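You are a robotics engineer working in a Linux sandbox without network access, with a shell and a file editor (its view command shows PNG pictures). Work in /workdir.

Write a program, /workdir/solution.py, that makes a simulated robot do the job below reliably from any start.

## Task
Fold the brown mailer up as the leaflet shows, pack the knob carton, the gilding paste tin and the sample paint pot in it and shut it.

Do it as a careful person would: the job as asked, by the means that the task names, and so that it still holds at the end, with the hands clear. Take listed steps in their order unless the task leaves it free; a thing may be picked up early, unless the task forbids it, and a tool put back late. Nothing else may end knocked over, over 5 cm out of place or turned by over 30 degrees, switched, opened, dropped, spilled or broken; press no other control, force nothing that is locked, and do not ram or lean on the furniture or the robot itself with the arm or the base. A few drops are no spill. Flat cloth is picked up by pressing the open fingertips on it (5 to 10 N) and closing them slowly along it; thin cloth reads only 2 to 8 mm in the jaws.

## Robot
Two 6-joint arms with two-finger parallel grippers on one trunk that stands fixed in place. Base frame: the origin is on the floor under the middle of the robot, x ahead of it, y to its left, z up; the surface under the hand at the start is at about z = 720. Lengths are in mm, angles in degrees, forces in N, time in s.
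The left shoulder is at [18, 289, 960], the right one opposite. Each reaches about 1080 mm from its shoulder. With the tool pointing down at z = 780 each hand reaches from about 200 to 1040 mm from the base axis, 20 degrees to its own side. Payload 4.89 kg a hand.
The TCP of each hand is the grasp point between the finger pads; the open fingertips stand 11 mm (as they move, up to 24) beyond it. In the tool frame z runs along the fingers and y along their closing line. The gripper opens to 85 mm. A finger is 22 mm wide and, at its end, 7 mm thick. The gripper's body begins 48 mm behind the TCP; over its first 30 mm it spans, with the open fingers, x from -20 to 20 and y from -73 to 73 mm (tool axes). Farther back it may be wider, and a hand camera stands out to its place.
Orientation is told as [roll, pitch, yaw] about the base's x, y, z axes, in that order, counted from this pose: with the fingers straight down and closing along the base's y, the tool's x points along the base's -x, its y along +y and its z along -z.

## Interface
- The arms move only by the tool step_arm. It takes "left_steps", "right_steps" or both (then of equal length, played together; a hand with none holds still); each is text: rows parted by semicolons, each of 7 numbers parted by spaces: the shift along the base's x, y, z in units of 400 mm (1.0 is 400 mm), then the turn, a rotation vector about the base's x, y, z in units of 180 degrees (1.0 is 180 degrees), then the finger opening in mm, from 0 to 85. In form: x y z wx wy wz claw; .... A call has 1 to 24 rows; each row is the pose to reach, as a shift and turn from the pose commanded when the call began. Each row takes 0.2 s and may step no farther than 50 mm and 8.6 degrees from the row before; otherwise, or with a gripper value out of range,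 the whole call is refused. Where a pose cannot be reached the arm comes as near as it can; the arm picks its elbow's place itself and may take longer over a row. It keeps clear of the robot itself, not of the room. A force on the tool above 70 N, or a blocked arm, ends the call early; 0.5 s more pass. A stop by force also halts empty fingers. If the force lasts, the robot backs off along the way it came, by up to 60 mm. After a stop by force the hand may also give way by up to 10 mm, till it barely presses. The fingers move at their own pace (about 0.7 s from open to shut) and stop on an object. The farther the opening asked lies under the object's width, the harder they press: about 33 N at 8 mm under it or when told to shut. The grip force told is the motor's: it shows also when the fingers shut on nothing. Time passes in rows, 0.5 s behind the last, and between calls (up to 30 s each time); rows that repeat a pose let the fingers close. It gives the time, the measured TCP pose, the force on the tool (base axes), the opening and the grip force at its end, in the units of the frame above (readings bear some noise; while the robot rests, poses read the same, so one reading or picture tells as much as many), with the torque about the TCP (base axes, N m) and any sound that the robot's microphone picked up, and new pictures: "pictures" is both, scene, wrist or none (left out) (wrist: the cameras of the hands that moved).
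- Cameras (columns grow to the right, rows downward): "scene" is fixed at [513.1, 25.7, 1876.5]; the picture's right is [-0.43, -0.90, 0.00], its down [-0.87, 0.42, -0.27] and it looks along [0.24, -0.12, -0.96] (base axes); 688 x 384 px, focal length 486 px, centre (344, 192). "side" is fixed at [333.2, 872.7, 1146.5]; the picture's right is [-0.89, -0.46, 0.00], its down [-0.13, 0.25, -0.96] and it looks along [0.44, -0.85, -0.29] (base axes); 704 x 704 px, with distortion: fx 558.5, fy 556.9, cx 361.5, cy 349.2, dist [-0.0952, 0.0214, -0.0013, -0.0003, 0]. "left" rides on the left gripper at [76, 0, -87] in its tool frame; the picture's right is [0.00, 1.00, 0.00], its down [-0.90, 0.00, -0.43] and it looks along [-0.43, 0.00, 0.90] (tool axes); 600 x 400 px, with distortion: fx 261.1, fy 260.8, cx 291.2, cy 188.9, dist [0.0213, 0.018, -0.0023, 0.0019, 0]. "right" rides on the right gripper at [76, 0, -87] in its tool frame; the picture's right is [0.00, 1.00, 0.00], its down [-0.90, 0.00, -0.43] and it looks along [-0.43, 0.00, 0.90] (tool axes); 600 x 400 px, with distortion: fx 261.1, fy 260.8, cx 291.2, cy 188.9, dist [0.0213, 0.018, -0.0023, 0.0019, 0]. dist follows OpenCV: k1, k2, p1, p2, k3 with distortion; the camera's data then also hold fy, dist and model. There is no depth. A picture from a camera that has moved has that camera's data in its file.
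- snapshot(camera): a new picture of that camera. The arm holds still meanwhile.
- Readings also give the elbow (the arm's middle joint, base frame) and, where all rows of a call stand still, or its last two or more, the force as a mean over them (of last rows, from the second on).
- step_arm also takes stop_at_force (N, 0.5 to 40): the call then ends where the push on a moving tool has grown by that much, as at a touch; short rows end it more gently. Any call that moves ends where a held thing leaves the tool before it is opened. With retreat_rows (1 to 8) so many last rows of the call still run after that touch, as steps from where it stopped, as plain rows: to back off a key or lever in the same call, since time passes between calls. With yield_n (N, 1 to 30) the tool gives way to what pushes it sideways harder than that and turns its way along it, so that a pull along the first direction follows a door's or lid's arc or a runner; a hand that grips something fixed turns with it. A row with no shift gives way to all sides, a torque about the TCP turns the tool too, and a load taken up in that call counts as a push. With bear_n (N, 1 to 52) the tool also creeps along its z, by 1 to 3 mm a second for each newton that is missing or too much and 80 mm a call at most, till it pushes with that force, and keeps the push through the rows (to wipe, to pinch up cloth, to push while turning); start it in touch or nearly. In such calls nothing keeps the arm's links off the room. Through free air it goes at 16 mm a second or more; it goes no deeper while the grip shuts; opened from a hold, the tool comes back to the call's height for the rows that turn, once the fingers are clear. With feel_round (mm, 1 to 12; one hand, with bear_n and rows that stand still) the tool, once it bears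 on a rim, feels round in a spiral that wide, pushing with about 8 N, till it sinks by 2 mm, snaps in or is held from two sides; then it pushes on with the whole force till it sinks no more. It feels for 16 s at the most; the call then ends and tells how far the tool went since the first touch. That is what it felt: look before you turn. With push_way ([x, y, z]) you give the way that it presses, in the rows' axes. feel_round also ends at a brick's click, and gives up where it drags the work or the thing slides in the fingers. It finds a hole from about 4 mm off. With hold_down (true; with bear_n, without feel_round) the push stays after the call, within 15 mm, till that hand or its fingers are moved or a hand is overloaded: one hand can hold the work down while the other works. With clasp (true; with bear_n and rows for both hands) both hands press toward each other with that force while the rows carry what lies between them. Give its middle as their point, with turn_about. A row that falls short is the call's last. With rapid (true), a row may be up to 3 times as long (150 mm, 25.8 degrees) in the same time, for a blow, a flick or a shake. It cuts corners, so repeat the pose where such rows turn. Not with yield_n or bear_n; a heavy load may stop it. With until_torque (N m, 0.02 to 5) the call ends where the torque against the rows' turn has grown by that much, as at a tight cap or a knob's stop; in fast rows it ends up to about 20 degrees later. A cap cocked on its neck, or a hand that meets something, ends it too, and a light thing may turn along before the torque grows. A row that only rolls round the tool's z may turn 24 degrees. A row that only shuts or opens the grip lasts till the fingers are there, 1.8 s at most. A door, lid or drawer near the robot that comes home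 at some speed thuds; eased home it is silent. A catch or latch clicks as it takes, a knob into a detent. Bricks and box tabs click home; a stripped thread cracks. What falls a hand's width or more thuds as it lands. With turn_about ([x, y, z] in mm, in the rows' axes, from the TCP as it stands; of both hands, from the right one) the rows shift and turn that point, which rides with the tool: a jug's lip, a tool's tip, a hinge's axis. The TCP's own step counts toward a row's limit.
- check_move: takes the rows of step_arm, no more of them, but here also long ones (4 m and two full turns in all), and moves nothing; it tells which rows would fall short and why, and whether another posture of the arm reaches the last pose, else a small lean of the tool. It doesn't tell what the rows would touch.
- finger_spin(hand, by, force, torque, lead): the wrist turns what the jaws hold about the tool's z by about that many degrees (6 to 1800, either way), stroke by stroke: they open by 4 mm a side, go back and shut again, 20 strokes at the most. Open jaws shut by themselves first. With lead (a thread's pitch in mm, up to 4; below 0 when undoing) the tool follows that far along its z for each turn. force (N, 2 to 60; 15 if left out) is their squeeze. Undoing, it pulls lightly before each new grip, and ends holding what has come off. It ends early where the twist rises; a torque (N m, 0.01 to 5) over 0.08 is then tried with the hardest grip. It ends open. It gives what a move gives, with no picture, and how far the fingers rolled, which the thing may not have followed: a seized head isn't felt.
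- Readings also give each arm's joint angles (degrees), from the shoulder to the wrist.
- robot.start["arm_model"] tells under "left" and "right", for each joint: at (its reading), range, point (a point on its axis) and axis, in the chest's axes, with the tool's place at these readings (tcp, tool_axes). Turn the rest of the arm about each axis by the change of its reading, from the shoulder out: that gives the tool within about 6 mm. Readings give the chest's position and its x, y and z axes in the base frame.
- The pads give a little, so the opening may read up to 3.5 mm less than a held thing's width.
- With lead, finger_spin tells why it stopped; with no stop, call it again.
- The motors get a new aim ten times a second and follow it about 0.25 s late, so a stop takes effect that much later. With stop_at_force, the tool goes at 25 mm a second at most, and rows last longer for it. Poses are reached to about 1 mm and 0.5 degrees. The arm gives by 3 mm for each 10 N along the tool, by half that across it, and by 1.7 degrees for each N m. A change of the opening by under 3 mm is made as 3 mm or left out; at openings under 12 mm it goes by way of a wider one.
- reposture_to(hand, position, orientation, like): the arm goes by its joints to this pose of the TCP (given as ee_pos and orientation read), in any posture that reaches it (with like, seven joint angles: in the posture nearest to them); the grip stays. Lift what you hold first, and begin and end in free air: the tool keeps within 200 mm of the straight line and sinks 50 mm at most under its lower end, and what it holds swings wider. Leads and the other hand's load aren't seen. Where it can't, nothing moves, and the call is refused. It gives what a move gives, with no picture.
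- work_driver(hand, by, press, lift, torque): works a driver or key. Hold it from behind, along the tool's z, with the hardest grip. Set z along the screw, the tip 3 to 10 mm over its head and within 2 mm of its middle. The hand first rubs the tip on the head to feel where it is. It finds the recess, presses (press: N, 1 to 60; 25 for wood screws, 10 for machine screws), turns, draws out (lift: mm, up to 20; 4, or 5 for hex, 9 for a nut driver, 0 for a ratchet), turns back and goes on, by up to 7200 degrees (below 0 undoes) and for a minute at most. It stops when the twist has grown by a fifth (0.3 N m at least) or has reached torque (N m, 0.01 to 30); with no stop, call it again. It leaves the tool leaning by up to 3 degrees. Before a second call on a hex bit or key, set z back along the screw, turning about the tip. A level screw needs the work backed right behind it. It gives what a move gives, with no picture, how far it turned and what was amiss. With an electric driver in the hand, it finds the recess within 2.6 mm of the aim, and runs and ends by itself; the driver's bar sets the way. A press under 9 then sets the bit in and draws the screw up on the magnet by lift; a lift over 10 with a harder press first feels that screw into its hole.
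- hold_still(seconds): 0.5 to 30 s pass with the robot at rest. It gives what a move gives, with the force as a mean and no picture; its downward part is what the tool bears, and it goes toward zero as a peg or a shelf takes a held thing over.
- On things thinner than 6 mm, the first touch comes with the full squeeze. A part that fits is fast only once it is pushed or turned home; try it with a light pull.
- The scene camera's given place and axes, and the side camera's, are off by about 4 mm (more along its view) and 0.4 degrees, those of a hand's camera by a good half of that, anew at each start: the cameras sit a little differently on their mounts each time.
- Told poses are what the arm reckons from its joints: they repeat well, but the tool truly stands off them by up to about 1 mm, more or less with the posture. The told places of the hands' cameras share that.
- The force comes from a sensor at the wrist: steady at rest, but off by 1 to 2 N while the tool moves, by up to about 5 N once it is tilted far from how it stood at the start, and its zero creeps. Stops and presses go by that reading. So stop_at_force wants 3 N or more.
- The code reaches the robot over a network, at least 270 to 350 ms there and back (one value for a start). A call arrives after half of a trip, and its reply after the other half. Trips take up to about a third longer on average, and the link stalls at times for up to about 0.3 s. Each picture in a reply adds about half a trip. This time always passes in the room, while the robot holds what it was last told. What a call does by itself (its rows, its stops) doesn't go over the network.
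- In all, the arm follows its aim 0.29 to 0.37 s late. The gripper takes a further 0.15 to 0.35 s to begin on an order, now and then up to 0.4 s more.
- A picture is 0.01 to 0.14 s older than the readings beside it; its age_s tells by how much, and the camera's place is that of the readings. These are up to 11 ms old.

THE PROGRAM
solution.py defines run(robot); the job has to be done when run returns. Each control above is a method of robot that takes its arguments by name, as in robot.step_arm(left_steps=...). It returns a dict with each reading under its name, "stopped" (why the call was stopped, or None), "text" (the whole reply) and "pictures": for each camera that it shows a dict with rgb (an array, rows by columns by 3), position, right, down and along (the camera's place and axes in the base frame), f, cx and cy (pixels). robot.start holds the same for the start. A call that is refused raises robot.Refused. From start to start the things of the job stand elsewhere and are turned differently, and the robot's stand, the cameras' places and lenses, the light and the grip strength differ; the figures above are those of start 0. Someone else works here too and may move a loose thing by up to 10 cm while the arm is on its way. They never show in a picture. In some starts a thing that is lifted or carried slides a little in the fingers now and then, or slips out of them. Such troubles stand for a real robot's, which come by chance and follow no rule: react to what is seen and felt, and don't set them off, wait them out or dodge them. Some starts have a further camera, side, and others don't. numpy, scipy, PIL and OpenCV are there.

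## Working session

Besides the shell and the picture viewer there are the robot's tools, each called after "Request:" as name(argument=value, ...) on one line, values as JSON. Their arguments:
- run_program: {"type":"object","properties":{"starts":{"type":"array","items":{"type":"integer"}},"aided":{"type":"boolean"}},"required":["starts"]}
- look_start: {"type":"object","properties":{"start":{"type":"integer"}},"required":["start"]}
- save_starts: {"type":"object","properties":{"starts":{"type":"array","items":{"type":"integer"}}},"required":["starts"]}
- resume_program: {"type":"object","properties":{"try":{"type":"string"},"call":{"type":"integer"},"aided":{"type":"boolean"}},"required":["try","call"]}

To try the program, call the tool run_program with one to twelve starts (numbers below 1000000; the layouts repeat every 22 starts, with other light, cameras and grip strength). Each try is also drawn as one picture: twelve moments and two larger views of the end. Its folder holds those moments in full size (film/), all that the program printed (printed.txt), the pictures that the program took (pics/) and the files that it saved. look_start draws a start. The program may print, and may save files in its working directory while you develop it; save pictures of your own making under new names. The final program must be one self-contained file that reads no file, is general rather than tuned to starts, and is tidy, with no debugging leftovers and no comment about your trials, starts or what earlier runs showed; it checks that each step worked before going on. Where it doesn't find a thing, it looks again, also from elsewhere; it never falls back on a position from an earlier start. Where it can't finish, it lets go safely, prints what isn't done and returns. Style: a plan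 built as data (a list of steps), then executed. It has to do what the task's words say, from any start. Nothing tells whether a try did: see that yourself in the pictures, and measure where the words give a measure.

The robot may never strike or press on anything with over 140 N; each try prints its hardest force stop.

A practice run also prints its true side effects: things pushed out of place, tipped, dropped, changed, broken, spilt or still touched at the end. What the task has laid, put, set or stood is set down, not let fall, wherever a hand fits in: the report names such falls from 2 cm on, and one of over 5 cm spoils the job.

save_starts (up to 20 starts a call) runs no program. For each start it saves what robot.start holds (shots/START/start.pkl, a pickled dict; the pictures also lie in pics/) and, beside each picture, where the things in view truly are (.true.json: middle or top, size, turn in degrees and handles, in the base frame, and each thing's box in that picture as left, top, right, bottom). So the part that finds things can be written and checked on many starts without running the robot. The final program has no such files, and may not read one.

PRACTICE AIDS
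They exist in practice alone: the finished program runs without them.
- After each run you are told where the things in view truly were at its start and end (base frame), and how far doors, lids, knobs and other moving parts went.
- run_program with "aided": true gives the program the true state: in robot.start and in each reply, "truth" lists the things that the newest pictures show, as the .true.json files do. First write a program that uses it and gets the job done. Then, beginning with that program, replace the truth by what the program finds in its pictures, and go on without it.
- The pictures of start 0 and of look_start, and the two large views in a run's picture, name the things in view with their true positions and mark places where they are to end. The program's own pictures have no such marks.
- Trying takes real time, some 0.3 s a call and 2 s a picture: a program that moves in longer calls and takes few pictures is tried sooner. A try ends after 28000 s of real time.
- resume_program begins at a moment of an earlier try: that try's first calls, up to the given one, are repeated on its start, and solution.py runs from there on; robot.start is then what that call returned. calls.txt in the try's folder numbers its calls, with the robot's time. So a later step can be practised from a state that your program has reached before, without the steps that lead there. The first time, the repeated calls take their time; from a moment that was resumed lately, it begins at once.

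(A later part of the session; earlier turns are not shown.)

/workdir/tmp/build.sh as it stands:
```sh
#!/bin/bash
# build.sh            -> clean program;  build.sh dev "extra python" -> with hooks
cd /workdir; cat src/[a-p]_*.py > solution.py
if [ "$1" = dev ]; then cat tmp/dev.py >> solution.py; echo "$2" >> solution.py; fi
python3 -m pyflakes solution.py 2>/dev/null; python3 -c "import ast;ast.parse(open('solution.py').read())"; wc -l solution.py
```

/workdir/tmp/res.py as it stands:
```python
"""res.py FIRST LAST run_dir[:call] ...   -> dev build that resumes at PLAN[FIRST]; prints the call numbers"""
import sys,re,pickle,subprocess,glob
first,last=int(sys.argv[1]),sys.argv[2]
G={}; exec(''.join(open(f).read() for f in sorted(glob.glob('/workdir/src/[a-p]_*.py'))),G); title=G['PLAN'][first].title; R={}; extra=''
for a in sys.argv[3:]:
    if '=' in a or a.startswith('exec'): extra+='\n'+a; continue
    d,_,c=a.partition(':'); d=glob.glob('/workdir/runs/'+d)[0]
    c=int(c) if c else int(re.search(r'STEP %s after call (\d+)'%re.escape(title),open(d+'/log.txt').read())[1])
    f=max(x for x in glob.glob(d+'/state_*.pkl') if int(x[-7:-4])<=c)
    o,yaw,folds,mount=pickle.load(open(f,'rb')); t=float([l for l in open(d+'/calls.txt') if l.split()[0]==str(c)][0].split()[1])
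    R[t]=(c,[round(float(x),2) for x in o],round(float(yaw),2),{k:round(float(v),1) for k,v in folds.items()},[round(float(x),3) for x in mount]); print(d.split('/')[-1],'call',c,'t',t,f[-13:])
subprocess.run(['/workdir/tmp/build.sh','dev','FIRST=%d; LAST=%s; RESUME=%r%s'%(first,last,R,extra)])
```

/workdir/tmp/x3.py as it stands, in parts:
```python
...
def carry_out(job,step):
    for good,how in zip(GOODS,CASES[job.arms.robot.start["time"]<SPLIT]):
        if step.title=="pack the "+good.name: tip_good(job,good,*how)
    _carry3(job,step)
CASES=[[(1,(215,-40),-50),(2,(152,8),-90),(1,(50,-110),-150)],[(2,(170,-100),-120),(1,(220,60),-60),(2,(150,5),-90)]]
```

```bash
cd /workdir; cat src/g_pack.py
```

```text
# ---------------------------------------------------------------- packing

# A lie is one way for a good to rest: what shows of it from above, its width in the jaws, how far
# above its bottom the fingertips hold it, and an allowance for a top that is not flat. The first
# lie is the upright one; a fall may bring on the others.
Lie = namedtuple("Lie", "top width grip allowance", defaults=(0,))
# The wrist leans away from the standing lid, the more so the nearer the spot in the tray is to it.
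Good = namedtuple("Good", "name spot lean lies")
GOODS = [Good("knob carton", (-33, -8), 10, [Lie(Top(34, 60, 28, "pale"), 34, 11),
                                             Lie(Top(28, 60, 34, "pale"), 28, 14)]),
         Good("gilding paste tin", (26, 25), 22, [Lie(Top(35, None, 20, "dark"), 43, 6.5),
                                                  Lie(Top(41, None, 20, "gold"), 40, 10.5),
                                                  Lie(Top(22, 43, 22, "gold"), 21, 15, 0.1)]),
         Good("sample paint pot", (30, -22), 6, [Lie(Top(40, None, 33, "pale"), 40, 15),
                                                 Lie(Top(37, None, 33, "pale"), 38, 15),
                                                 Lie(Top(33, 39, 24, "pale"), 33, 15, 0.1)])]
BOARD = 9.0  # thickness of the board that the goods wait on
VANTAGES = [(470, 230, 390), (270, 170, 360), (480, 20, 330), (270, -20, 340), (330, 320, 330),
            (150, -80, 340)]
GATE = (165, -25)  # beside the tray, where a good is lifted over the wall
LIKELY, SEEN, SURE = 0.75, 0.93, 1.08  # scores of a match


def look_past_mailer(job, position):
    view = job.view_from(Pose(position, upright(), 0))
    view.clear &= view.silhouette(job.mailer) == 0
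    return view


def sight(view, good, *search):
    """The first sure match among a good's lies, or else the best; and the lie that it is for."""
    matches = []
    for lie in good.lies:
        sighting = find_top(view, lie.top, *search)
        matches.append((sighting._replace(score=sighting.score + lie.allowance), lie))
        if sighting.score >= SURE:
            break
    return max(matches, key=lambda match: match[0].score)


def measure_good(job, good, place):
    """See a good from close above; a second, slanting view gets round a gloss on its top."""
    height = 170 if abs(job.mailer.local(place)[0]) > 160 else 260
    for offset in (45, -10):
        view = look_past_mailer(job, STATION.local(place) + (0, offset, height))
        middle = sight(view, good, BOARD, place, 110, 2)[0].place
        around = view.project(middle + 36 * np.array([heading(a) for a in range(0, 360, 10)]))
        floor = BOARD if np.median(view.sample(view.card, around)) > 0 else 0
        sighting, lie = sight(view, good, floor, middle, 10, 1)
        if sighting.score >= SEEN:
            break
    return sighting, lie


def find_good(job, good):
    """Search for a good from afar, then measure it. Also gives its lie and its neighbours."""
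    job.arms.frame = STATION
    for vantage in VANTAGES:
        view = look_past_mailer(job, vantage)
        rough, *others = [sight(view, other, BOARD, STATION.point(*vantage[:2]), 290, 2)[0]
                          for other in GOODS[GOODS.index(good):]]
        if rough.score < LIKELY:
            continue
        close, lie = measure_good(job, good, rough.place)
        if close.score >= SEEN:
            return close, lie, [other.place for other in others if other.score >= SEEN
                                and np.linalg.norm(other.place - close.place) > 25]
    raise Setback(f"the {good.name} is not to be seen")


def holding(lie, lean, place, camera=-90, opening=None):
    """The pose in which the hand holds a good whose bottom is at the place."""
    return aim(place + lie.grip * UP, tilted(camera, lean, camera), opening,
               (0, 0, reach(lie.width)))


def camera_sides(mailer, sighting, lie, neighbours):
    """The ways to turn the hand for a good; with the first, the jaws miss its neighbour."""
    u, v, _ = min(neighbours, key=np.linalg.norm, default=(0, -1, 0))
    azimuths = np.degrees(np.arctan2(v, u)) + np.arange(0, 180, 15)
    if lie.top.length:
        azimuths = np.array([sighting.azimuth - mailer.yaw])
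    return wrap(azimuths + 70, 180) - 70


def room_beside(mailer, pose):
    """How far the hand keeps from the mailer while it comes straight down to the pose."""
    fingers = [(x, side * (pose.opening / 2 + y), 20)
               for x in (-11, 11) for y in (0, 8) for side in HAND]
    body = [(x, y, -45) for x in (-20, 20) for y in range(-72, 73, 12)]
    hand = pose.position + np.array([*fingers, *body, (90, 0, -70)]) @ pose.axes.T
    gaps = mailer.local(mailer.rims()[0])[:, None] - hand
    gaps[..., 2] = np.minimum(gaps[..., 2], 0)
    return np.linalg.norm(gaps, axis=2).min()


def set_down(arms, side, depth, opening):
    """Lower what the hand holds until it stands, and let go of it."""
    arms.move({side: [shifted(arms.pose(side), -depth * UP)]}, 3, True, stop_at_force=3)
    arms.grip(side, min(opening, 85))


def pack(job, good):
    arms, mailer = job.arms, job.mailer
    sighting, lie, neighbours = find_good(job, good)
    arms.frame = mailer
    held, opening = partial(holding, lie, good.lean), lie.width + 20
    place = mailer.local(sighting.place)
    neighbours = [mailer.local(other) - place for other in neighbours]
    camera = max(camera_sides(mailer, sighting, lie, neighbours),
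                 key=lambda camera: min(room_beside(mailer, held(place, camera, opening)), 15))
    by_the_tray = place[0] < GATE[0] + 40

    hover = place + UP * (150 if by_the_tray else 40)
    arms.travel({RIGHT: [held(hover + 40 * UP, camera, opening), held(hover, camera)]})
    require(not arms.move({RIGHT: [held(place, camera)]}, 5, stop_at_force=4),
            f"the fingers met something on their way round the {good.name}")
    require(-2.5 < arms.grip(RIGHT, lie.width - 4) - lie.width < 4,
            f"the {good.name} is not between the fingers")

    start, gate, spot = place * (1, 1, 0), np.array([*GATE, 0.0]), np.array([*good.spot, CARD])
    way = np.linspace(0, gate - place, 50)[:, :2]
    crowded = any(np.linalg.norm(way - other[:2], axis=1).min() < 75 for other in neighbours)
    height = UP * (82 if by_the_tray else 47 if crowded else 20)
    over_wall = [held(gate + 82 * UP), held(spot + 79 * UP)]
    arms.move({RIGHT: [held(start + height, camera), STAY,
                       held(gate + height, camera if by_the_tray else -90), STAY,
                       over_wall[0], STAY, STAY, over_wall[1], STAY]}, 25, True)
    require(arms.width(RIGHT) > lie.width - 2.5, f"the {good.name} is no longer in the hand")
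    if arms.move({RIGHT: [held(spot + 17 * UP)]}, 5, True, stop_at_force=4):
        arms.move({RIGHT: [over_wall[1], STAY, STAY, over_wall[0], STAY,
                           held(gate + (40, 0, 20))]}, 25, True)
        raise Setback(f"there is no room for the {good.name}")
    set_down(arms, RIGHT, 23, lie.width + 6)
    arms.travel({RIGHT: [shifted(arms.pose(RIGHT), 80 * UP), STAY, over_wall[0]]}, 25)


def check_packed(job, good):
    """The good has to show fairly well at its own spot, or plainly elsewhere in the tray."""
    for first in range(len(FROM_ABOVE)):
        view = job.look(lookouts=FROM_ABOVE[first:])
        taken = [job.mailer.point(*place) for place in job.packed]
        for middle, radius, score in ((good.spot, 10, LIKELY), ((0, 0), 70, SEEN)):
            sighting, _ = sight(view, good, CARD, job.mailer.point(*middle), radius, 1, taken)
            place = job.mailer.local(sighting.place)
            if sighting.score >= score and abs(place[1]) < 42:
                job.packed.append(place)
                return
    raise Setback(f"the {good.name} is not in the tray")
```

Request:
resume_program(try="077_start123", call=195, aided=true)

```text
start 123: the program ran to its end; ended at 1082 s after 207 calls; force stops 0; side effects: none; picture: runs/087_start123/film.png
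truly, at the start (base frame, mm): brown mailer middle [748.0, -110.0, 721.0], turned -109.0 degrees; knob carton middle [753.0, -454.0, 743.0], turned 171.0 degrees; brown mailer inside top [752.0, -111.0, 723.0], turned -109.0 degrees; gilding paste tin middle [739.0, -538.0, 739.0], turned 171.0 degrees; sample paint pot middle [726.0, -622.0, 745.0], turned 171.0 degrees; order board middle [739.0, -538.0, 724.0], turned 171.0 degrees; brown mailer front wall middle [668.0, -82.0, 721.0], turned to 0.0 degrees (shut 90.0, open 0.0); brown mailer left front ear middle [707.0, 26.0, 721.0], turned to -0.0 degrees (shut 90.0, open 0.0); brown mailer right front ear middle [631.0, -190.0, 721.0], turned to -0.0 degrees (shut 90.0, open 0.0); brown mailer left outer wall middle [789.0, 5.0, 721.0], turned to -0.0 degrees (shut 90.0, open 0.0); brown mailer left wall top middle [800.0, 36.0, 721.0], turned to 0.0 degrees (shut 90.0, open 0.0); brown mailer right outer wall middle [707.0, -226.0, 721.0], turned to -0.0 degrees (shut 90.0, open 0.0); brown mailer right inner wall middle [686.0, -286.0, 721.0], turned to 0.0 degrees (shut 90.0, open 0.0); brown mailer left inner wall middle [810.0, 66.0, 721.0], turned to 0.0 degrees (shut 90.0, open 0.0); brown mailer right wall top middle [697.0, -256.0, 721.0], turned to 0.0 degrees (shut 90.0, open 0.0); brown mailer back wall middle [829.0, -139.0, 721.0], turned to -0.0 degrees (shut 90.0, open 0.0)
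truly, at the end (base frame, mm): brown mailer middle [544.0, 6.0, 721.0], turned -88.0 degrees; knob carton middle [536.0, 38.0, 740.0], turned -141.0 degrees; brown mailer inside top [548.0, 6.0, 723.0], turned -88.0 degrees; gilding paste tin middle [570.0, -21.0, 734.0], turned 70.0 degrees; sample paint pot middle [523.0, -26.0, 743.0], turned 3.0 degrees; brown mailer left wall top middle [541.0, 96.0, 780.0], turned to 88.6 degrees (shut 90.0, open 0.0); brown mailer right wall top middle [548.0, -84.0, 779.0], turned to 91.9 degrees (shut 90.0, open 0.0); brown mailer left outer wall middle [541.0, 100.0, 751.0], turned to 89.5 degrees (shut 90.0, open 0.0); brown mailer right outer wall middle [548.0, -87.0, 751.0], turned to 89.5 degrees (shut 90.0, open 0.0); brown mailer left inner wall middle [542.0, 92.0, 751.0], turned to 90.7 degrees (shut 90.0, open 0.0); brown mailer left lid wing middle [542.0, 83.0, 756.0], turned to 103.3 degrees (shut 90.0, open 0.0); brown mailer right inner wall middle [547.0, -80.0, 751.0], turned to 87.3 degrees (shut 90.0, open 0.0); brown mailer right lid wing middle [548.0, -71.0, 756.0], turned to 102.0 degrees (shut 90.0, open 0.0); brown mailer right back ear middle [579.0, -83.0, 749.0], turned to 89.5 degrees (shut 90.0, open 0.0); brown mailer lid middle [545.0, 6.0, 777.0], turned to 91.5 degrees (shut 90.0, open 0.0); brown mailer front wall middle [488.0, 4.0, 750.0], turned to 89.3 degrees (shut 90.0, open 0.0)
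truly, parts that move: brown mailer front wall turns from 90 (shut) to 0 (open) degrees: 0 at the start, 0 to 90.5 on the way, 89.3 at the end; brown mailer left front ear turns from 90 (shut) to 0 (open) degrees: -0 at the start, -0 to 89.5 on the way, 89.5 at the end; brown mailer right front ear turns from 90 (shut) to 0 (open) degrees: -0 at the start, -0 to -0 on the way, -0 at the end; brown mailer left outer wall turns from 90 (shut) to 0 (open) degrees: -0 at the start, -0 to 89.5 on the way, 89.5 at the end; brown mailer left wall top turns from 90 (shut) to 0 (open) degrees: 0 at the start, 0 to 88.6 on the way, 88.6 at the end; brown mailer right outer wall turns from 90 (shut) to 0 (open) degrees: -0 at the start, -0 to 90.3 on the way, 89.5 at the end; brown mailer right inner wall turns from 90 (shut) to 0 (open) degrees: 0 at the start, 0 to 87.4 on the way, 87.3 at the end; brown mailer left inner wall turns from 90 (shut) to 0 (open) degrees: 0 at the start, 0 to 90.7 on the way, 90.7 at the end
regrip 59.1
TIPPED knob carton (array([208., -31.,  17.]), 90, -37.0)
pack the knob carton
regrip 42.0
TIPPED gilding paste tin (array([143.,  16.,  11.]), 180, 100.0)
pack the gilding paste tin
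regrip 40.0
TIPPED sample paint pot (array([  43., -106.,   20.]), 87, 30.0)
pack the sample paint pot
fold the lid's wings and tuck
shut the lid
The mailer is folded, packed and shut.
sim 1081 real 790 calls 402
```

Request:
resume_program(try="077_start132", call=186, aided=true)

```text
start 132: the program ran to its end; ended at 885 s after 155 calls; force stops 0; side effects: none; picture: runs/088_start132/film.png
truly, at the start (base frame, mm): brown mailer middle [739.0, -103.0, 721.0], turned -107.0 degrees; knob carton middle [803.0, -414.0, 743.0], turned 97.0 degrees; brown mailer inside top [743.0, -104.0, 723.0], turned -107.0 degrees; gilding paste tin middle [719.0, -425.0, 739.0], turned 97.0 degrees; sample paint pot middle [635.0, -436.0, 745.0], turned 97.0 degrees; brown mailer left front ear middle [693.0, 32.0, 721.0], turned to -0.0 degrees (shut 90.0, open 0.0); brown mailer front wall middle [658.0, -78.0, 721.0], turned to 0.0 degrees (shut 90.0, open 0.0); brown mailer left outer wall middle [776.0, 14.0, 721.0], turned to -0.0 degrees (shut 90.0, open 0.0); brown mailer left wall top middle [785.0, 45.0, 721.0], turned to 0.0 degrees (shut 90.0, open 0.0); brown mailer left inner wall middle [795.0, 75.0, 721.0], turned to 0.0 degrees (shut 90.0, open 0.0); brown mailer right front ear middle [624.0, -187.0, 721.0], turned to -0.0 degrees (shut 90.0, open 0.0); brown mailer left back ear middle [854.0, -19.0, 721.0], turned to 0.0 degrees (shut 90.0, open 0.0); brown mailer back wall middle [821.0, -129.0, 721.0], turned to -0.0 degrees (shut 90.0, open 0.0); brown mailer right outer wall middle [702.0, -220.0, 721.0], turned to -0.0 degrees (shut 90.0, open 0.0); brown mailer right wall top middle [692.0, -251.0, 721.0], turned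 to 0.0 degrees (shut 90.0, open 0.0); order board middle [719.0, -425.0, 724.0], turned 97.0 degrees
truly, at the end (base frame, mm): brown mailer middle [550.0, 3.0, 721.0], turned -89.0 degrees; knob carton middle [792.0, -402.0, 759.0], turned 116.0 degrees; brown mailer inside top [554.0, 3.0, 723.0], turned -89.0 degrees; gilding paste tin middle [720.0, -425.0, 739.0], turned 97.0 degrees; sample paint pot middle [635.0, -436.0, 745.0], turned 97.0 degrees; brown mailer left lid wing middle [607.0, 108.0, 835.0], turned to -1.2 degrees (shut 90.0, open 0.0); brown mailer right lid wing middle [611.0, -99.0, 835.0], turned to -1.0 degrees (shut 90.0, open 0.0); brown mailer left wall top middle [548.0, 93.0, 780.0], turned to 89.3 degrees (shut 90.0, open 0.0); brown mailer right wall top middle [552.0, -87.0, 779.0], turned to 92.9 degrees (shut 90.0, open 0.0); brown mailer right front ear middle [520.0, -88.0, 750.0], turned to 89.5 degrees (shut 90.0, open 0.0); brown mailer left outer wall middle [548.0, 97.0, 751.0], turned to 89.5 degrees (shut 90.0, open 0.0); brown mailer right outer wall middle [552.0, -90.0, 751.0], turned to 89.5 degrees (shut 90.0, open 0.0); brown mailer left inner wall middle [548.0, 89.0, 751.0], turned to 90.0 degrees (shut 90.0, open 0.0); brown mailer right inner wall middle [552.0, -83.0, 751.0], turned to 86.4 degrees (shut 90.0, open 0.0); brown mailer left back ear middle [580.0, 94.0, 750.0], turned to 89.5 degrees (shut 90.0, open 0.0); brown mailer right back ear middle [584.0, -86.0, 750.0], turned to 89.5 degrees (shut 90.0, open 0.0)
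truly, parts that move: brown mailer left front ear turns from 90 (shut) to 0 (open) degrees: -0 at the start, -0 to -0 on the way, -0 at the end; brown mailer front wall turns from 90 (shut) to 0 (open) degrees: 0 at the start, 0 to 89 on the way, 89 at the end; brown mailer left outer wall turns from 90 (shut) to 0 (open) degrees: -0 at the start, -0 to 89.5 on the way, 89.5 at the end; brown mailer left wall top turns from 90 (shut) to 0 (open) degrees: 0 at the start, 0 to 89.3 on the way, 89.3 at the end; brown mailer left inner wall turns from 90 (shut) to 0 (open) degrees: 0 at the start, 0 to 90 on the way, 90 at the end; brown mailer right front ear turns from 90 (shut) to 0 (open) degrees: -0 at the start, -0 to 89.5 on the way, 89.5 at the end; brown mailer left back ear turns from 90 (shut) to 0 (open) degrees: 0 at the start, 0 to 89.5 on the way, 89.5 at the end; brown mailer back wall turns from 90 (shut) to 0 (open) degrees: -0 at the start, -0 to 89.2 on the way, 89.2 at the end
regrip 54.3
TIPPED knob carton (array([402., 252.,  39.]), 90, 116.0)
pack the knob carton
  setback: the knob carton is not to be seen
  check failed: the knob carton is not in the tray
pack the knob carton
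  setback: the knob carton is not to be seen
  check failed: the knob carton is not in the tray
pack the knob carton
  setback: the knob carton is not to be seen
  check failed: the knob carton is not in the tray
pack the knob carton
  setback: the knob carton is not to be seen
  check failed: the knob carton is not in the tray
Giving up (4 tries did not do it). Not done: pack the knob carton; pack the gilding paste tin; pack the sample paint pot; fold the lid's wings and tuck; shut the lid.
sim 885 real 503 calls 341
```

View /workdir/runs/087_start123/film.png

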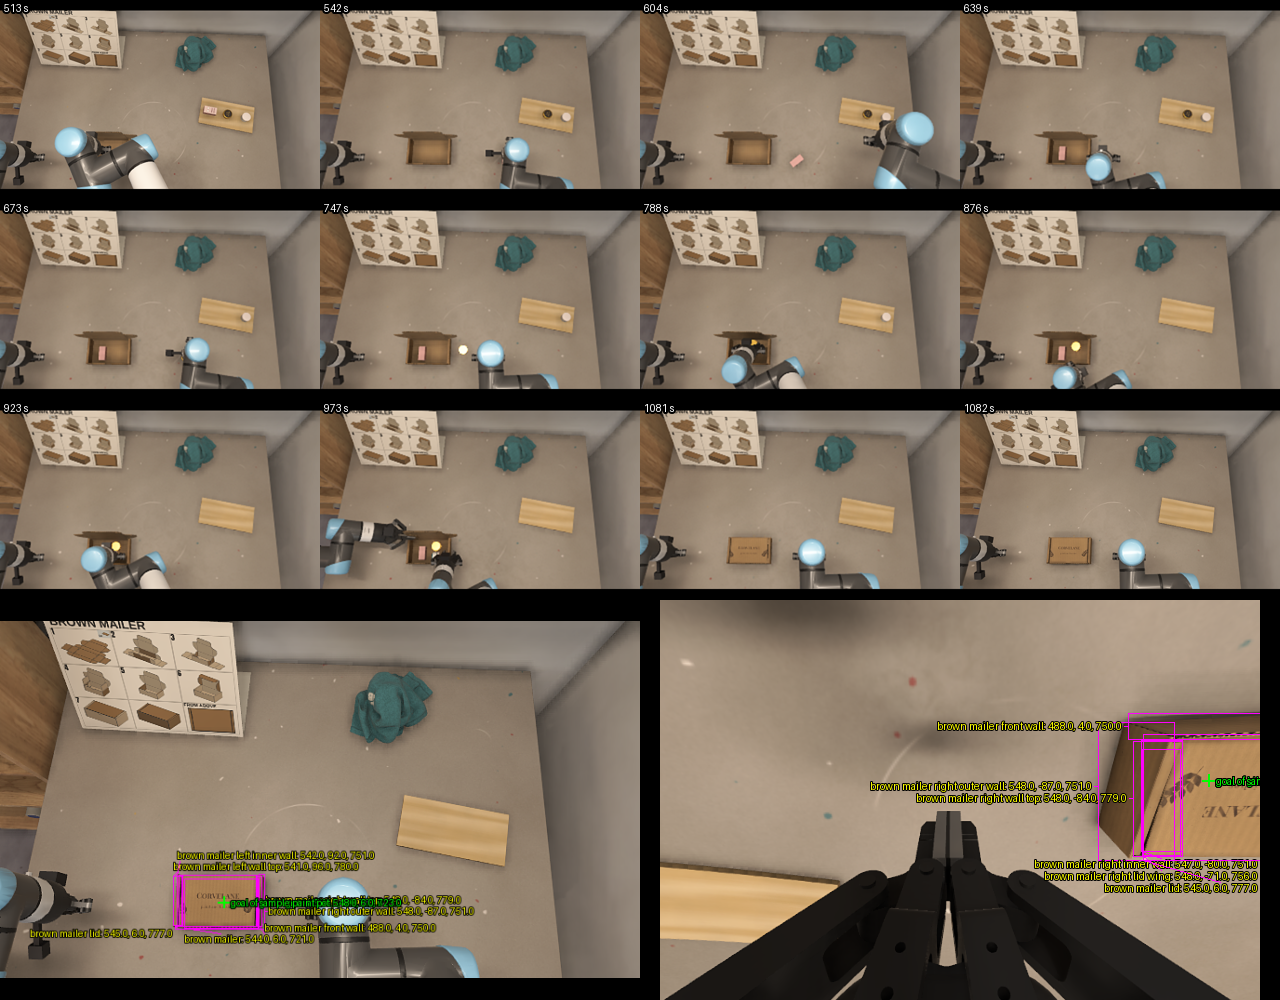

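```bash
cd /workdir; ls runs/088_start132; sed -n 186,225p runs/088_start132/calls.txt | cut -c1-200
```

```text
calls.txt
film
film.png
log.txt
pics
printed.txt
solution.py
state_245.pkl
state_249.pkl
state_253.pkl
state_273.pkl
state_277.pkl
state_281.pkl
state_301.pkl
state_305.pkl
state_309.pkl
state_329.pkl
state_333.pkl
state_337.pkl
186 500.6 s step_arm
187 503.6 s step_arm
188 504.0 s snapshot
189 507.7 s step_arm
190 510.5 s step_arm
191 512.3 s step_arm
192 518.1 s step_arm
193 521.8 s step_arm
194 523.6 s step_arm
195 525.6 s step_arm
196 527.9 s step_arm
197 529.6 s step_arm
198 531.3 s step_arm
199 536.7 s step_arm
200 538.6 s step_arm
201 540.6 s step_arm
202 545.9 s step_arm
203 547.3 s step_arm
204 547.6 s snapshot
205 552.3 s step_arm
206 553.9 s step_arm
207 556.4 s step_arm
208 558.1 s step_arm
209 562.8 s step_arm
210 564.4 s step_arm
211 566.4 s step_arm
212 571.6 s step_arm
213 573.0 s step_arm
214 573.4 s snapshot
215 576.8 s step_arm
216 579.6 s step_arm
217 581.5 s step_arm
218 587.3 s step_arm
219 593.1 s step_arm
220 594.5 s step_arm
221 596.2 s step_arm
222 598.6 s step_arm
223 600.5 s step_arm
224 600.9 s snapshot
225 603.7 s step_arm
```

View /workdir/runs/088_start132/film.png

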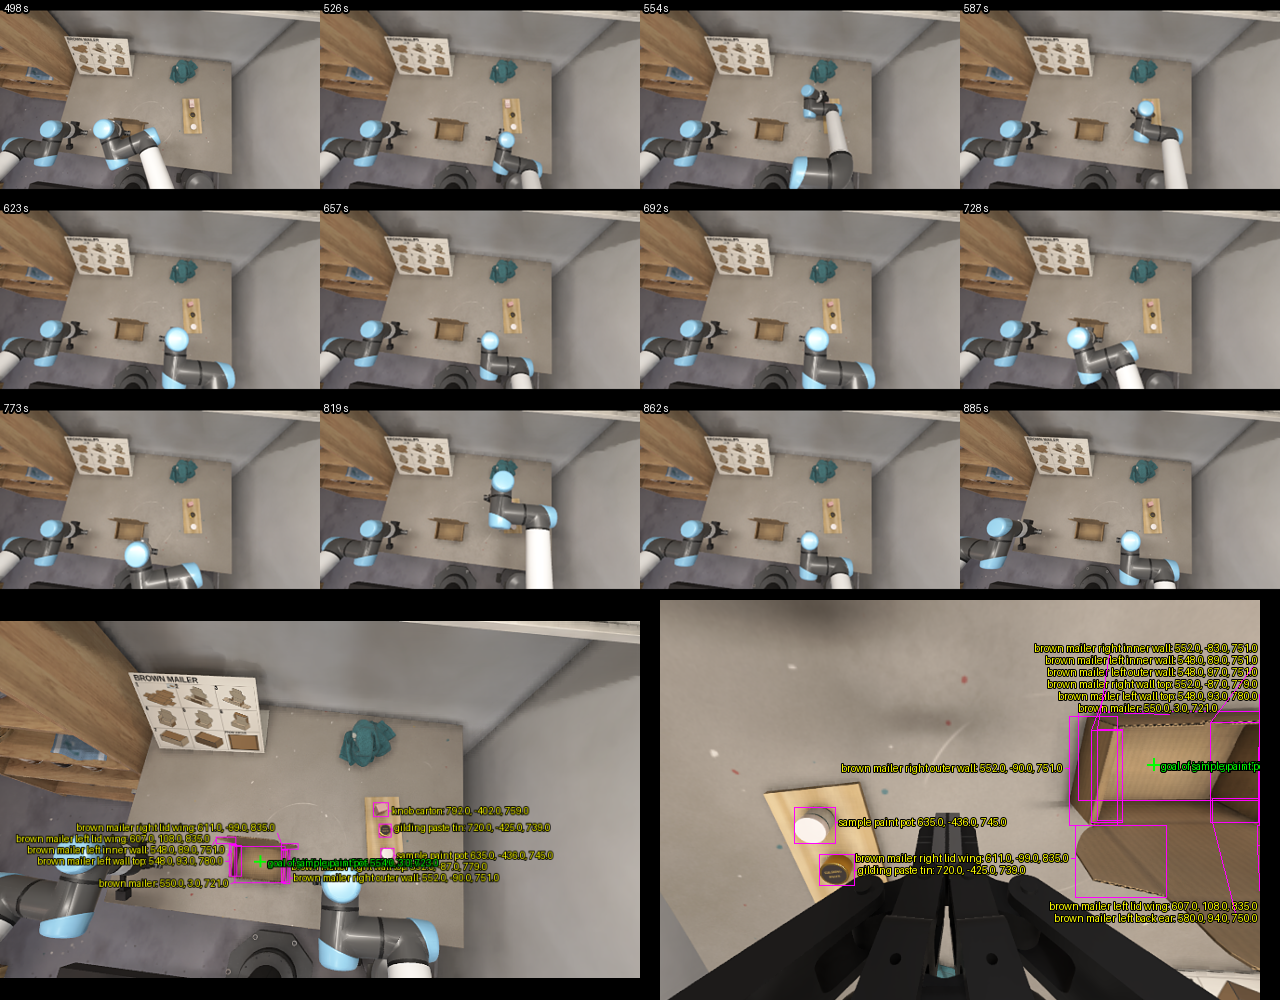

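```bash
cd /workdir; head -50 runs/088_start132/log.txt | cut -c1-220
```

```text
187 t504/7 r [470.  230.  389.9] F[0. 1. 0.] w0.0/31  | [-2.9  9.7] 1.0 fw=89.0 bw=89.2 low=90 lwt=89 liw=90 rfe=90 rwt=93 riw=86 RF:89
188 snapshot right
189 t508/12 r [413.7 263.2 127.7] F[-0.  0.  0.] w80.0/0  | [-2.9  9.7] 1.0 fw=89.0 bw=89.2 low=90 lwt=89 rwt=93
190 t510/16 r [413.7 263.3  37.4] F[0. 1. 0.] w80.0/0  | [-2.9  9.7] 1.0 fw=89.0 bw=89.2 low=90 lwt=89 rwt=93
191 t512/17 r [413.8 263.2  37.4] F[0. 1. 0.] w56.0/0  | [-2.9  9.7] 1.0 fw=89.0 bw=89.2 low=90 lwt=89 rwt=93
192 t518/23 r [339.5  -9.7 114.6] F[-1.  1.  0.] w56.0/0  | [-3. 10.] 1.2 low=90 lwt=89 rfe=90 rbe=90 row=90 rwt=93 riw=86 RF:88 RB:88
193 t522/27 r [339.5  -9.4  29.9] F[-0.  1.  1.] w56.0/0  | [-3. 10.] 1.2 low=90 lwt=89 rfe=90 rbe=90 row=90 rwt=93 riw=86 RF:88 RB:88
194 t524/29 r [339.4  -9.5  30. ] F[-0.  1.  0.] w80.0/0  | [-3. 10.] 1.2 low=90 lwt=89 rfe=90 rbe=90 row=90 rwt=93 riw=86 RF:88 RB:88
195 t526/31 r [339.6  -9.8  99.4] F[-0.  1.  0.] w80.0/0  | [-3. 10.] 1.2 low=90 lwt=89 rfe=90 rbe=90 row=90 rwt=93 riw=86 RF:88 RB:88
196 t528/34 r [331.7  -9.7  57.2] F[ 1.  1. -0.] w80.0/0  | [-3. 10.] 1.2 low=90 lwt=89 rfe=90 rbe=90 row=90 rwt=93 riw=86 RF:88 RB:88
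197 t530/35 r [331.7  -9.3  28.3] F[0. 1. 1.] w80.0/0  | [-3. 10.] 1.2 low=90 lwt=89 rfe=90 rbe=90 row=90 rwt=93 riw=86 RF:88 RB:88
198 t531/37 r [331.7  -9.3  28.3] F[0. 1. 1.] w56.0/0  | [-3. 10.] 1.2 low=90 lwt=89 rfe=90 rbe=90 row=90 rwt=93 riw=86 RF:88 RB:88
199 t537/42 r [352.8  -9.7  33.5] F[-2.  1.  1.] w56.0/0  | [-3. 10.] 1.2 low=90 lwt=89 rfe=90 rbe=90 row=90 rwt=93 riw=86 RF:88 RB:88
200 t539/44 r [352.8  -9.7  33.5] F[-2.  1.  1.] w80.0/0  | [-3. 10.] 1.2 low=90 lwt=89 rfe=90 rbe=90 row=90 rwt=93 riw=86 RF:88 RB:88
201 t541/46 r [410.4 -10.2  73.6] F[-1.  1.  0.] w80.0/0  | [-3.   9.8] 1.2 fw=89.0 bw=89.2 low=90 lwt=89 row=90 rwt=93
202 t546/51 r [339.9  -9.4 199.8] F[-0.  1. -1.] w0.0/32  | [-3.   9.9] 1.2 fw=89.0 low=90 lwt=89 rfe=90 row=90 rwt=93 RF:88
203 t547/52 r [339.7  20.1 260.6] F[-0.  1.  0.] w0.0/32  | [-3.   9.8] 1.2 fw=89.0 bw=89.2 low=90 lwt=89 row=90 rwt=93
204 snapshot right
205 t552/58 r [374.9 258.9  65.7] F[ 0.  1. -1.] w80.0/0  | [-2.9  9.7] 1.0 fw=89.0 bw=89.2 low=90 lwt=89 liw=90
206 t554/60 r [375.1 259.3  36.7] F[ 0.  0. -1.] w80.0/0  | [-2.9  9.7] 1.0 fw=89.0 bw=89.2 low=90 lwt=89 liw=90
207 t556/64 r [374.9 259.3  37.2] F[ 0.  0. -0.] w61.9/24  | [-2.9  9.7] 1.0 fw=89.0 bw=89.2 low=90 lwt=89 liw=90
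208 t558/67 r [374.8 258.9  80.6] F[ 0.  1. -1.] w54.7/0 row 5 (right): the held thing left the tool; | [-2.9  9.7] 1.0 fw=89.0 bw=89.2 low=90 lwt=89 liw=90
209 t563/73 r [397.2 260.3  53.4] F[ -8. -12.  55.] w60.0/16  | [-2.9  9.7] 1.0 fw=89.0 bw=89.2 low=90 lwt=89 liw=90
210 t564/76 r [396.9 258.7  33. ] F[-1.  1.  1.] w80.0/0  | [-2.9  9.7] 1.0 fw=89.0 bw=89.2 low=90 lwt=89 liw=90
211 t566/78 r [454.2 258.6  73.4] F[-1.  0.  0.] w80.0/0  | [-2.9  9.7] 1.0 fw=89.0 bw=89.2 low=90 lwt=89 liw=90 rwt=93
212 t572/84 r [339.9  -9.7 200. ] F[-0.  2. -1.] w0.0/33  | [-3.   9.9] 1.2 fw=89.0 low=90 lwt=89 liw=90 row=90 rwt=93
213 t573/86 r [339.8  20.1 259.9] F[-0.  1. -0.] w0.0/34  | [-2.9  9.7] 1.0 fw=89.0 bw=89.2 low=90 lwt=89 liw=90 rwt=93
214 snapshot right
215 t577/91 r [401.9 251.9 144.2] F[-1.  1. -0.] w80.4/0  | [-2.9  9.7] 1.0 fw=89.0 bw=89.2 low=90 lwt=89 liw=90
216 t580/94 r [401.9 252.4  53.8] F[-1.  0.  0.] w80.4/0  | [-2.9  9.7] 1.0 fw=89.0 bw=89.2 low=90 lwt=89 liw=90
217 t582/96 r [401.9 252.4  53.9] F[-0.  0. -0.] w54.3/0  | [-2.9  9.7] 1.0 fw=89.0 bw=89.2 low=90 lwt=89 liw=90
218 t587/102 r [318.6 131.1 144.6] F[-0.  1.  0.] w54.3/0  | [-3. 10.] 1.2 low=90 lwt=89 liw=90 rbe=90 row=90 rwt=93 RB:88
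219 t593/108 r [169.  -86.5  55.6] F[-0.  1.  0.] w54.3/0  | [-3.   9.9] 1.2 fw=89.0 low=90 lwt=89 liw=90 rfe=90 rbe=90 row=90 rwt=93 riw=86 RF:88 RB:88
220 t594/109 r [169.  -86.6  55.6] F[-0.  1. -0.] w54.3/0  | [-3.   9.9] 1.2 fw=89.0 low=90 lwt=89 liw=90 rfe=90 rbe=90 row=90 rwt=93 riw=86 RF:88 RB:88
221 t596/111 r [169.  -86.6  55.6] F[-0.  1.  0.] w68.4/0  | [-3.   9.9] 1.2 fw=89.0 low=90 lwt=89 liw=90 rfe=90 rbe=90 row=90 rwt=93 riw=86 RF:88 RB:88
222 t599/114 r [169.  -86.7 175.4] F[ 0.  1. -0.] w68.4/0  | [-3.   9.9] 1.2 fw=89.0 low=90 lwt=89 liw=90 rfe=90 rbe=90 row=90 rwt=93 riw=86 RF:88 RB:88
223 t600/116 r [169.2 -86.9 300.1] F[-1.  1. -1.] w0.0/32  | [-3.   9.9] 1.2 fw=89.0 low=90 lwt=89 liw=90 rfe=90 row=90 rwt=93 RF:88
224 snapshot right
225 t604/120 l [-260.6  -39.7  169.9] F[-1. -0. -1.] w0.0/32 r [260.6 -40.4 170.1] F[-0.  1. -0.] w0.0/32  | [-0.2  0.7] 0.0 low=90 lwt=89 liw=90 rfe=90 rbe=90 row=90 rwt=93 riw=86 RF:88 RB:88
STEP pack the knob carton after call 225
## pack the knob carton
226 t607/124 r [470.  229.4 389.7] F[-0.  1. -1.] w0.0/32  | [-2.9  9.7] 1.0 fw=89.0 bw=89.2 low=90 lwt=89 liw=90 rfe=90 rwt=93 riw=86 RF:89
227 snapshot right
   TOP ['knob carton'] (34, 60, 28) floor 9.0 r 290 0.63 [ 796. -388.  729.] az 108 err [ 4. 14.] true z 759 yaw 116
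   TOP ['knob carton'] (28, 60, 34) floor 9.0 r 290 0.64 [ 792. -388.  729.] az 116 err [ 0. 14.] true z 759 yaw 116
   TOP ['gilding paste tin'] (35, None, 20) floor 9.0 r 290 0.60 [ 638. -436.  729.] az 0 err [-82. -11.] true z 739 yaw 97
   TOP ['gilding paste tin'] (41, None, 20) floor 9.0 r 290 0.57 [ 724. -432.  729.] az 0 err [ 4. -7.] true z 739 yaw 97
   TOP ['gilding paste tin'] (22, 43, 22) floor 9.0 r 290 0.39 [ 824. -464.  729.] az 8 err [104. -39.] true z 739 yaw 97
   TOP ['sample paint pot'] (40, None, 33) floor 9.0 r 290 0.89 [ 638. -438.  729.] az 0 err [ 3. -2.] true z 745 yaw 97
   TOP ['sample paint pot'] (37, None, 33) floor 9.0 r 290 0.93 [ 640. -438.  729.] az 0 err [ 5. -2.] true z 745 yaw 97
```

```bash
cd /workdir; sed -i 's/if step.title=="pack the "+good.name: tip_good/if how and step.title=="pack the "+good.name and not hasattr(job,"t_"+good.name): setattr(job,"t_"+good.name,1); tip_good/; s/\[(2,(170,-100),-120),(1,(220,60),-60),(2,(150,5),-90)\]/[None,(1,(175,55),-60),(2,(150,5),-90)]/' tmp/x3.py; tail -5 tmp/x3.py; python3 tmp/res.py 10 None 077_start132 077_start123 "SPLIT=510" "exec('''$(cat tmp/x3.py)''')"; python3 -c "import ast;ast.parse(open('solution.py').read())"; grep -n -i "setback\|failed" runs/077_start132/printed.txt
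```

```text
def carry_out(job,step):
    for good,how in zip(GOODS,CASES[job.arms.robot.start["time"]<SPLIT]):
        if how and step.title=="pack the "+good.name and not hasattr(job,"t_"+good.name): setattr(job,"t_"+good.name,1); tip_good(job,good,*how)
    _carry3(job,step)
CASES=[[(1,(215,-40),-50),(2,(152,8),-90),(1,(50,-110),-150)],[None,(1,(175,55),-60),(2,(150,5),-90)]]
1527 solution.py
077_start132 call 186 t 500.6 state_186.pkl
077_start123 call 195 t 517.0 state_195.pkl
12:  setback: the fingers met something on their way round the knob carton
13:  check failed: the knob carton is not in the tray
```

Request:
resume_program(try="077_start132", call=186, aided=true)

```text
start 132: the program ran to its end; ended at 901 s after 167 calls; force stops 0; side effects: none; picture: runs/089_start132/film.png
truly, at the start (base frame, mm): brown mailer middle [739.0, -103.0, 721.0], turned -107.0 degrees; knob carton middle [803.0, -414.0, 743.0], turned 97.0 degrees; brown mailer inside top [743.0, -104.0, 723.0], turned -107.0 degrees; gilding paste tin middle [719.0, -425.0, 739.0], turned 97.0 degrees; sample paint pot middle [635.0, -436.0, 745.0], turned 97.0 degrees; brown mailer left front ear middle [693.0, 32.0, 721.0], turned to -0.0 degrees (shut 90.0, open 0.0); brown mailer front wall middle [658.0, -78.0, 721.0], turned to 0.0 degrees (shut 90.0, open 0.0); brown mailer left outer wall middle [776.0, 14.0, 721.0], turned to -0.0 degrees (shut 90.0, open 0.0); brown mailer left wall top middle [785.0, 45.0, 721.0], turned to 0.0 degrees (shut 90.0, open 0.0); brown mailer left inner wall middle [795.0, 75.0, 721.0], turned to 0.0 degrees (shut 90.0, open 0.0); brown mailer right front ear middle [624.0, -187.0, 721.0], turned to -0.0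 degrees (shut 90.0, open 0.0); brown mailer left back ear middle [854.0, -19.0, 721.0], turned to 0.0 degrees (shut 90.0, open 0.0); brown mailer back wall middle [821.0, -129.0, 721.0], turned to -0.0 degrees (shut 90.0, open 0.0); brown mailer right outer wall middle [702.0, -220.0, 721.0], turned to -0.0 degrees (shut 90.0, open 0.0); brown mailer right wall top middle [692.0, -251.0, 721.0], turned to 0.0 degrees (shut 90.0, open 0.0); order board middle [719.0, -425.0, 724.0], turned 97.0 degrees
truly, at the end (base frame, mm): brown mailer middle [550.0, 3.0, 721.0], turned -89.0 degrees; knob carton middle [540.0, 35.0, 737.0], turned 92.0 degrees; brown mailer inside top [554.0, 3.0, 723.0], turned -89.0 degrees; gilding paste tin middle [610.0, -173.0, 741.0], turned 120.0 degrees; sample paint pot middle [635.0, -436.0, 745.0], turned 97.0 degrees; brown mailer right lid wing middle [611.0, -99.0, 835.0], turned to -0.9 degrees (shut 90.0, open 0.0); brown mailer left lid wing middle [607.0, 108.0, 835.0], turned to -1.2 degrees (shut 90.0, open 0.0); brown mailer right wall top middle [552.0, -87.0, 779.0], turned to 92.9 degrees (shut 90.0, open 0.0); brown mailer left wall top middle [548.0, 93.0, 780.0], turned to 89.3 degrees (shut 90.0, open 0.0); brown mailer right outer wall middle [552.0, -90.0, 751.0], turned to 89.5 degrees (shut 90.0, open 0.0); brown mailer right front ear middle [520.0, -88.0, 749.0], turned to 89.5 degrees (shut 90.0, open 0.0); brown mailer left outer wall middle [548.0, 97.0, 751.0], turned to 89.5 degrees (shut 90.0, open 0.0); brown mailer right inner wall middle [552.0, -83.0, 751.0], turned to 86.4 degrees (shut 90.0, open 0.0); brown mailer left inner wall middle [548.0, 90.0, 751.0], turned to 90.0 degrees (shut 90.0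, open 0.0); brown mailer right back ear middle [584.0, -86.0, 749.0], turned to 89.5 degrees (shut 90.0, open 0.0); brown mailer left back ear middle [580.0, 94.0, 749.0], turned to 89.5 degrees (shut 90.0, open 0.0)
truly, parts that move: brown mailer left front ear turns from 90 (shut) to 0 (open) degrees: -0 at the start, -0 to 89.5 on the way, 89.5 at the end; brown mailer front wall turns from 90 (shut) to 0 (open) degrees: 0 at the start, 0 to 89.3 on the way, 89.3 at the end; brown mailer left outer wall turns from 90 (shut) to 0 (open) degrees: -0 at the start, -0 to 89.5 on the way, 89.5 at the end; brown mailer left wall top turns from 90 (shut) to 0 (open) degrees: 0 at the start, 0 to 89.3 on the way, 89.3 at the end; brown mailer left inner wall turns from 90 (shut) to 0 (open) degrees: 0 at the start, 0 to 90 on the way, 90 at the end; brown mailer right front ear turns from 90 (shut) to 0 (open) degrees: -0 at the start, -0 to 89.5 on the way, 89.5 at the end; brown mailer left back ear turns from 90 (shut) to 0 (open) degrees: 0 at the start, 0 to 89.5 on the way, 89.5 at the end; brown mailer back wall turns from 90 (shut) to 0 (open) degrees: -0 at the start, -0 to 89.3 on the way, 89.3 at the end
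pack the knob carton
  setback: the fingers met something on their way round the knob carton
  check failed: the knob carton is not in the tray
pack the knob carton
regrip 42.8
TIPPED gilding paste tin (array([173.,  70.,  21.]), 83, 120.0)
pack the gilding paste tin
  setback: the fingers met something on their way round the gilding paste tin
  check failed: the gilding paste tin is not in the tray
pack the gilding paste tin
  setback: the fingers met something on their way round the gilding paste tin
  check failed: the gilding paste tin is not in the tray
pack the gilding paste tin
  setback: the fingers met something on their way round the gilding paste tin
  check failed: the gilding paste tin is not in the tray
pack the gilding paste tin
  setback: the fingers met something on their way round the gilding paste tin
  check failed: the gilding paste tin is not in the tray
Giving up (4 tries did not do it). Not done: pack the gilding paste tin; pack the sample paint pot; fold the lid's wings and tuck; shut the lid.
sim 901 real 489 calls 353
```

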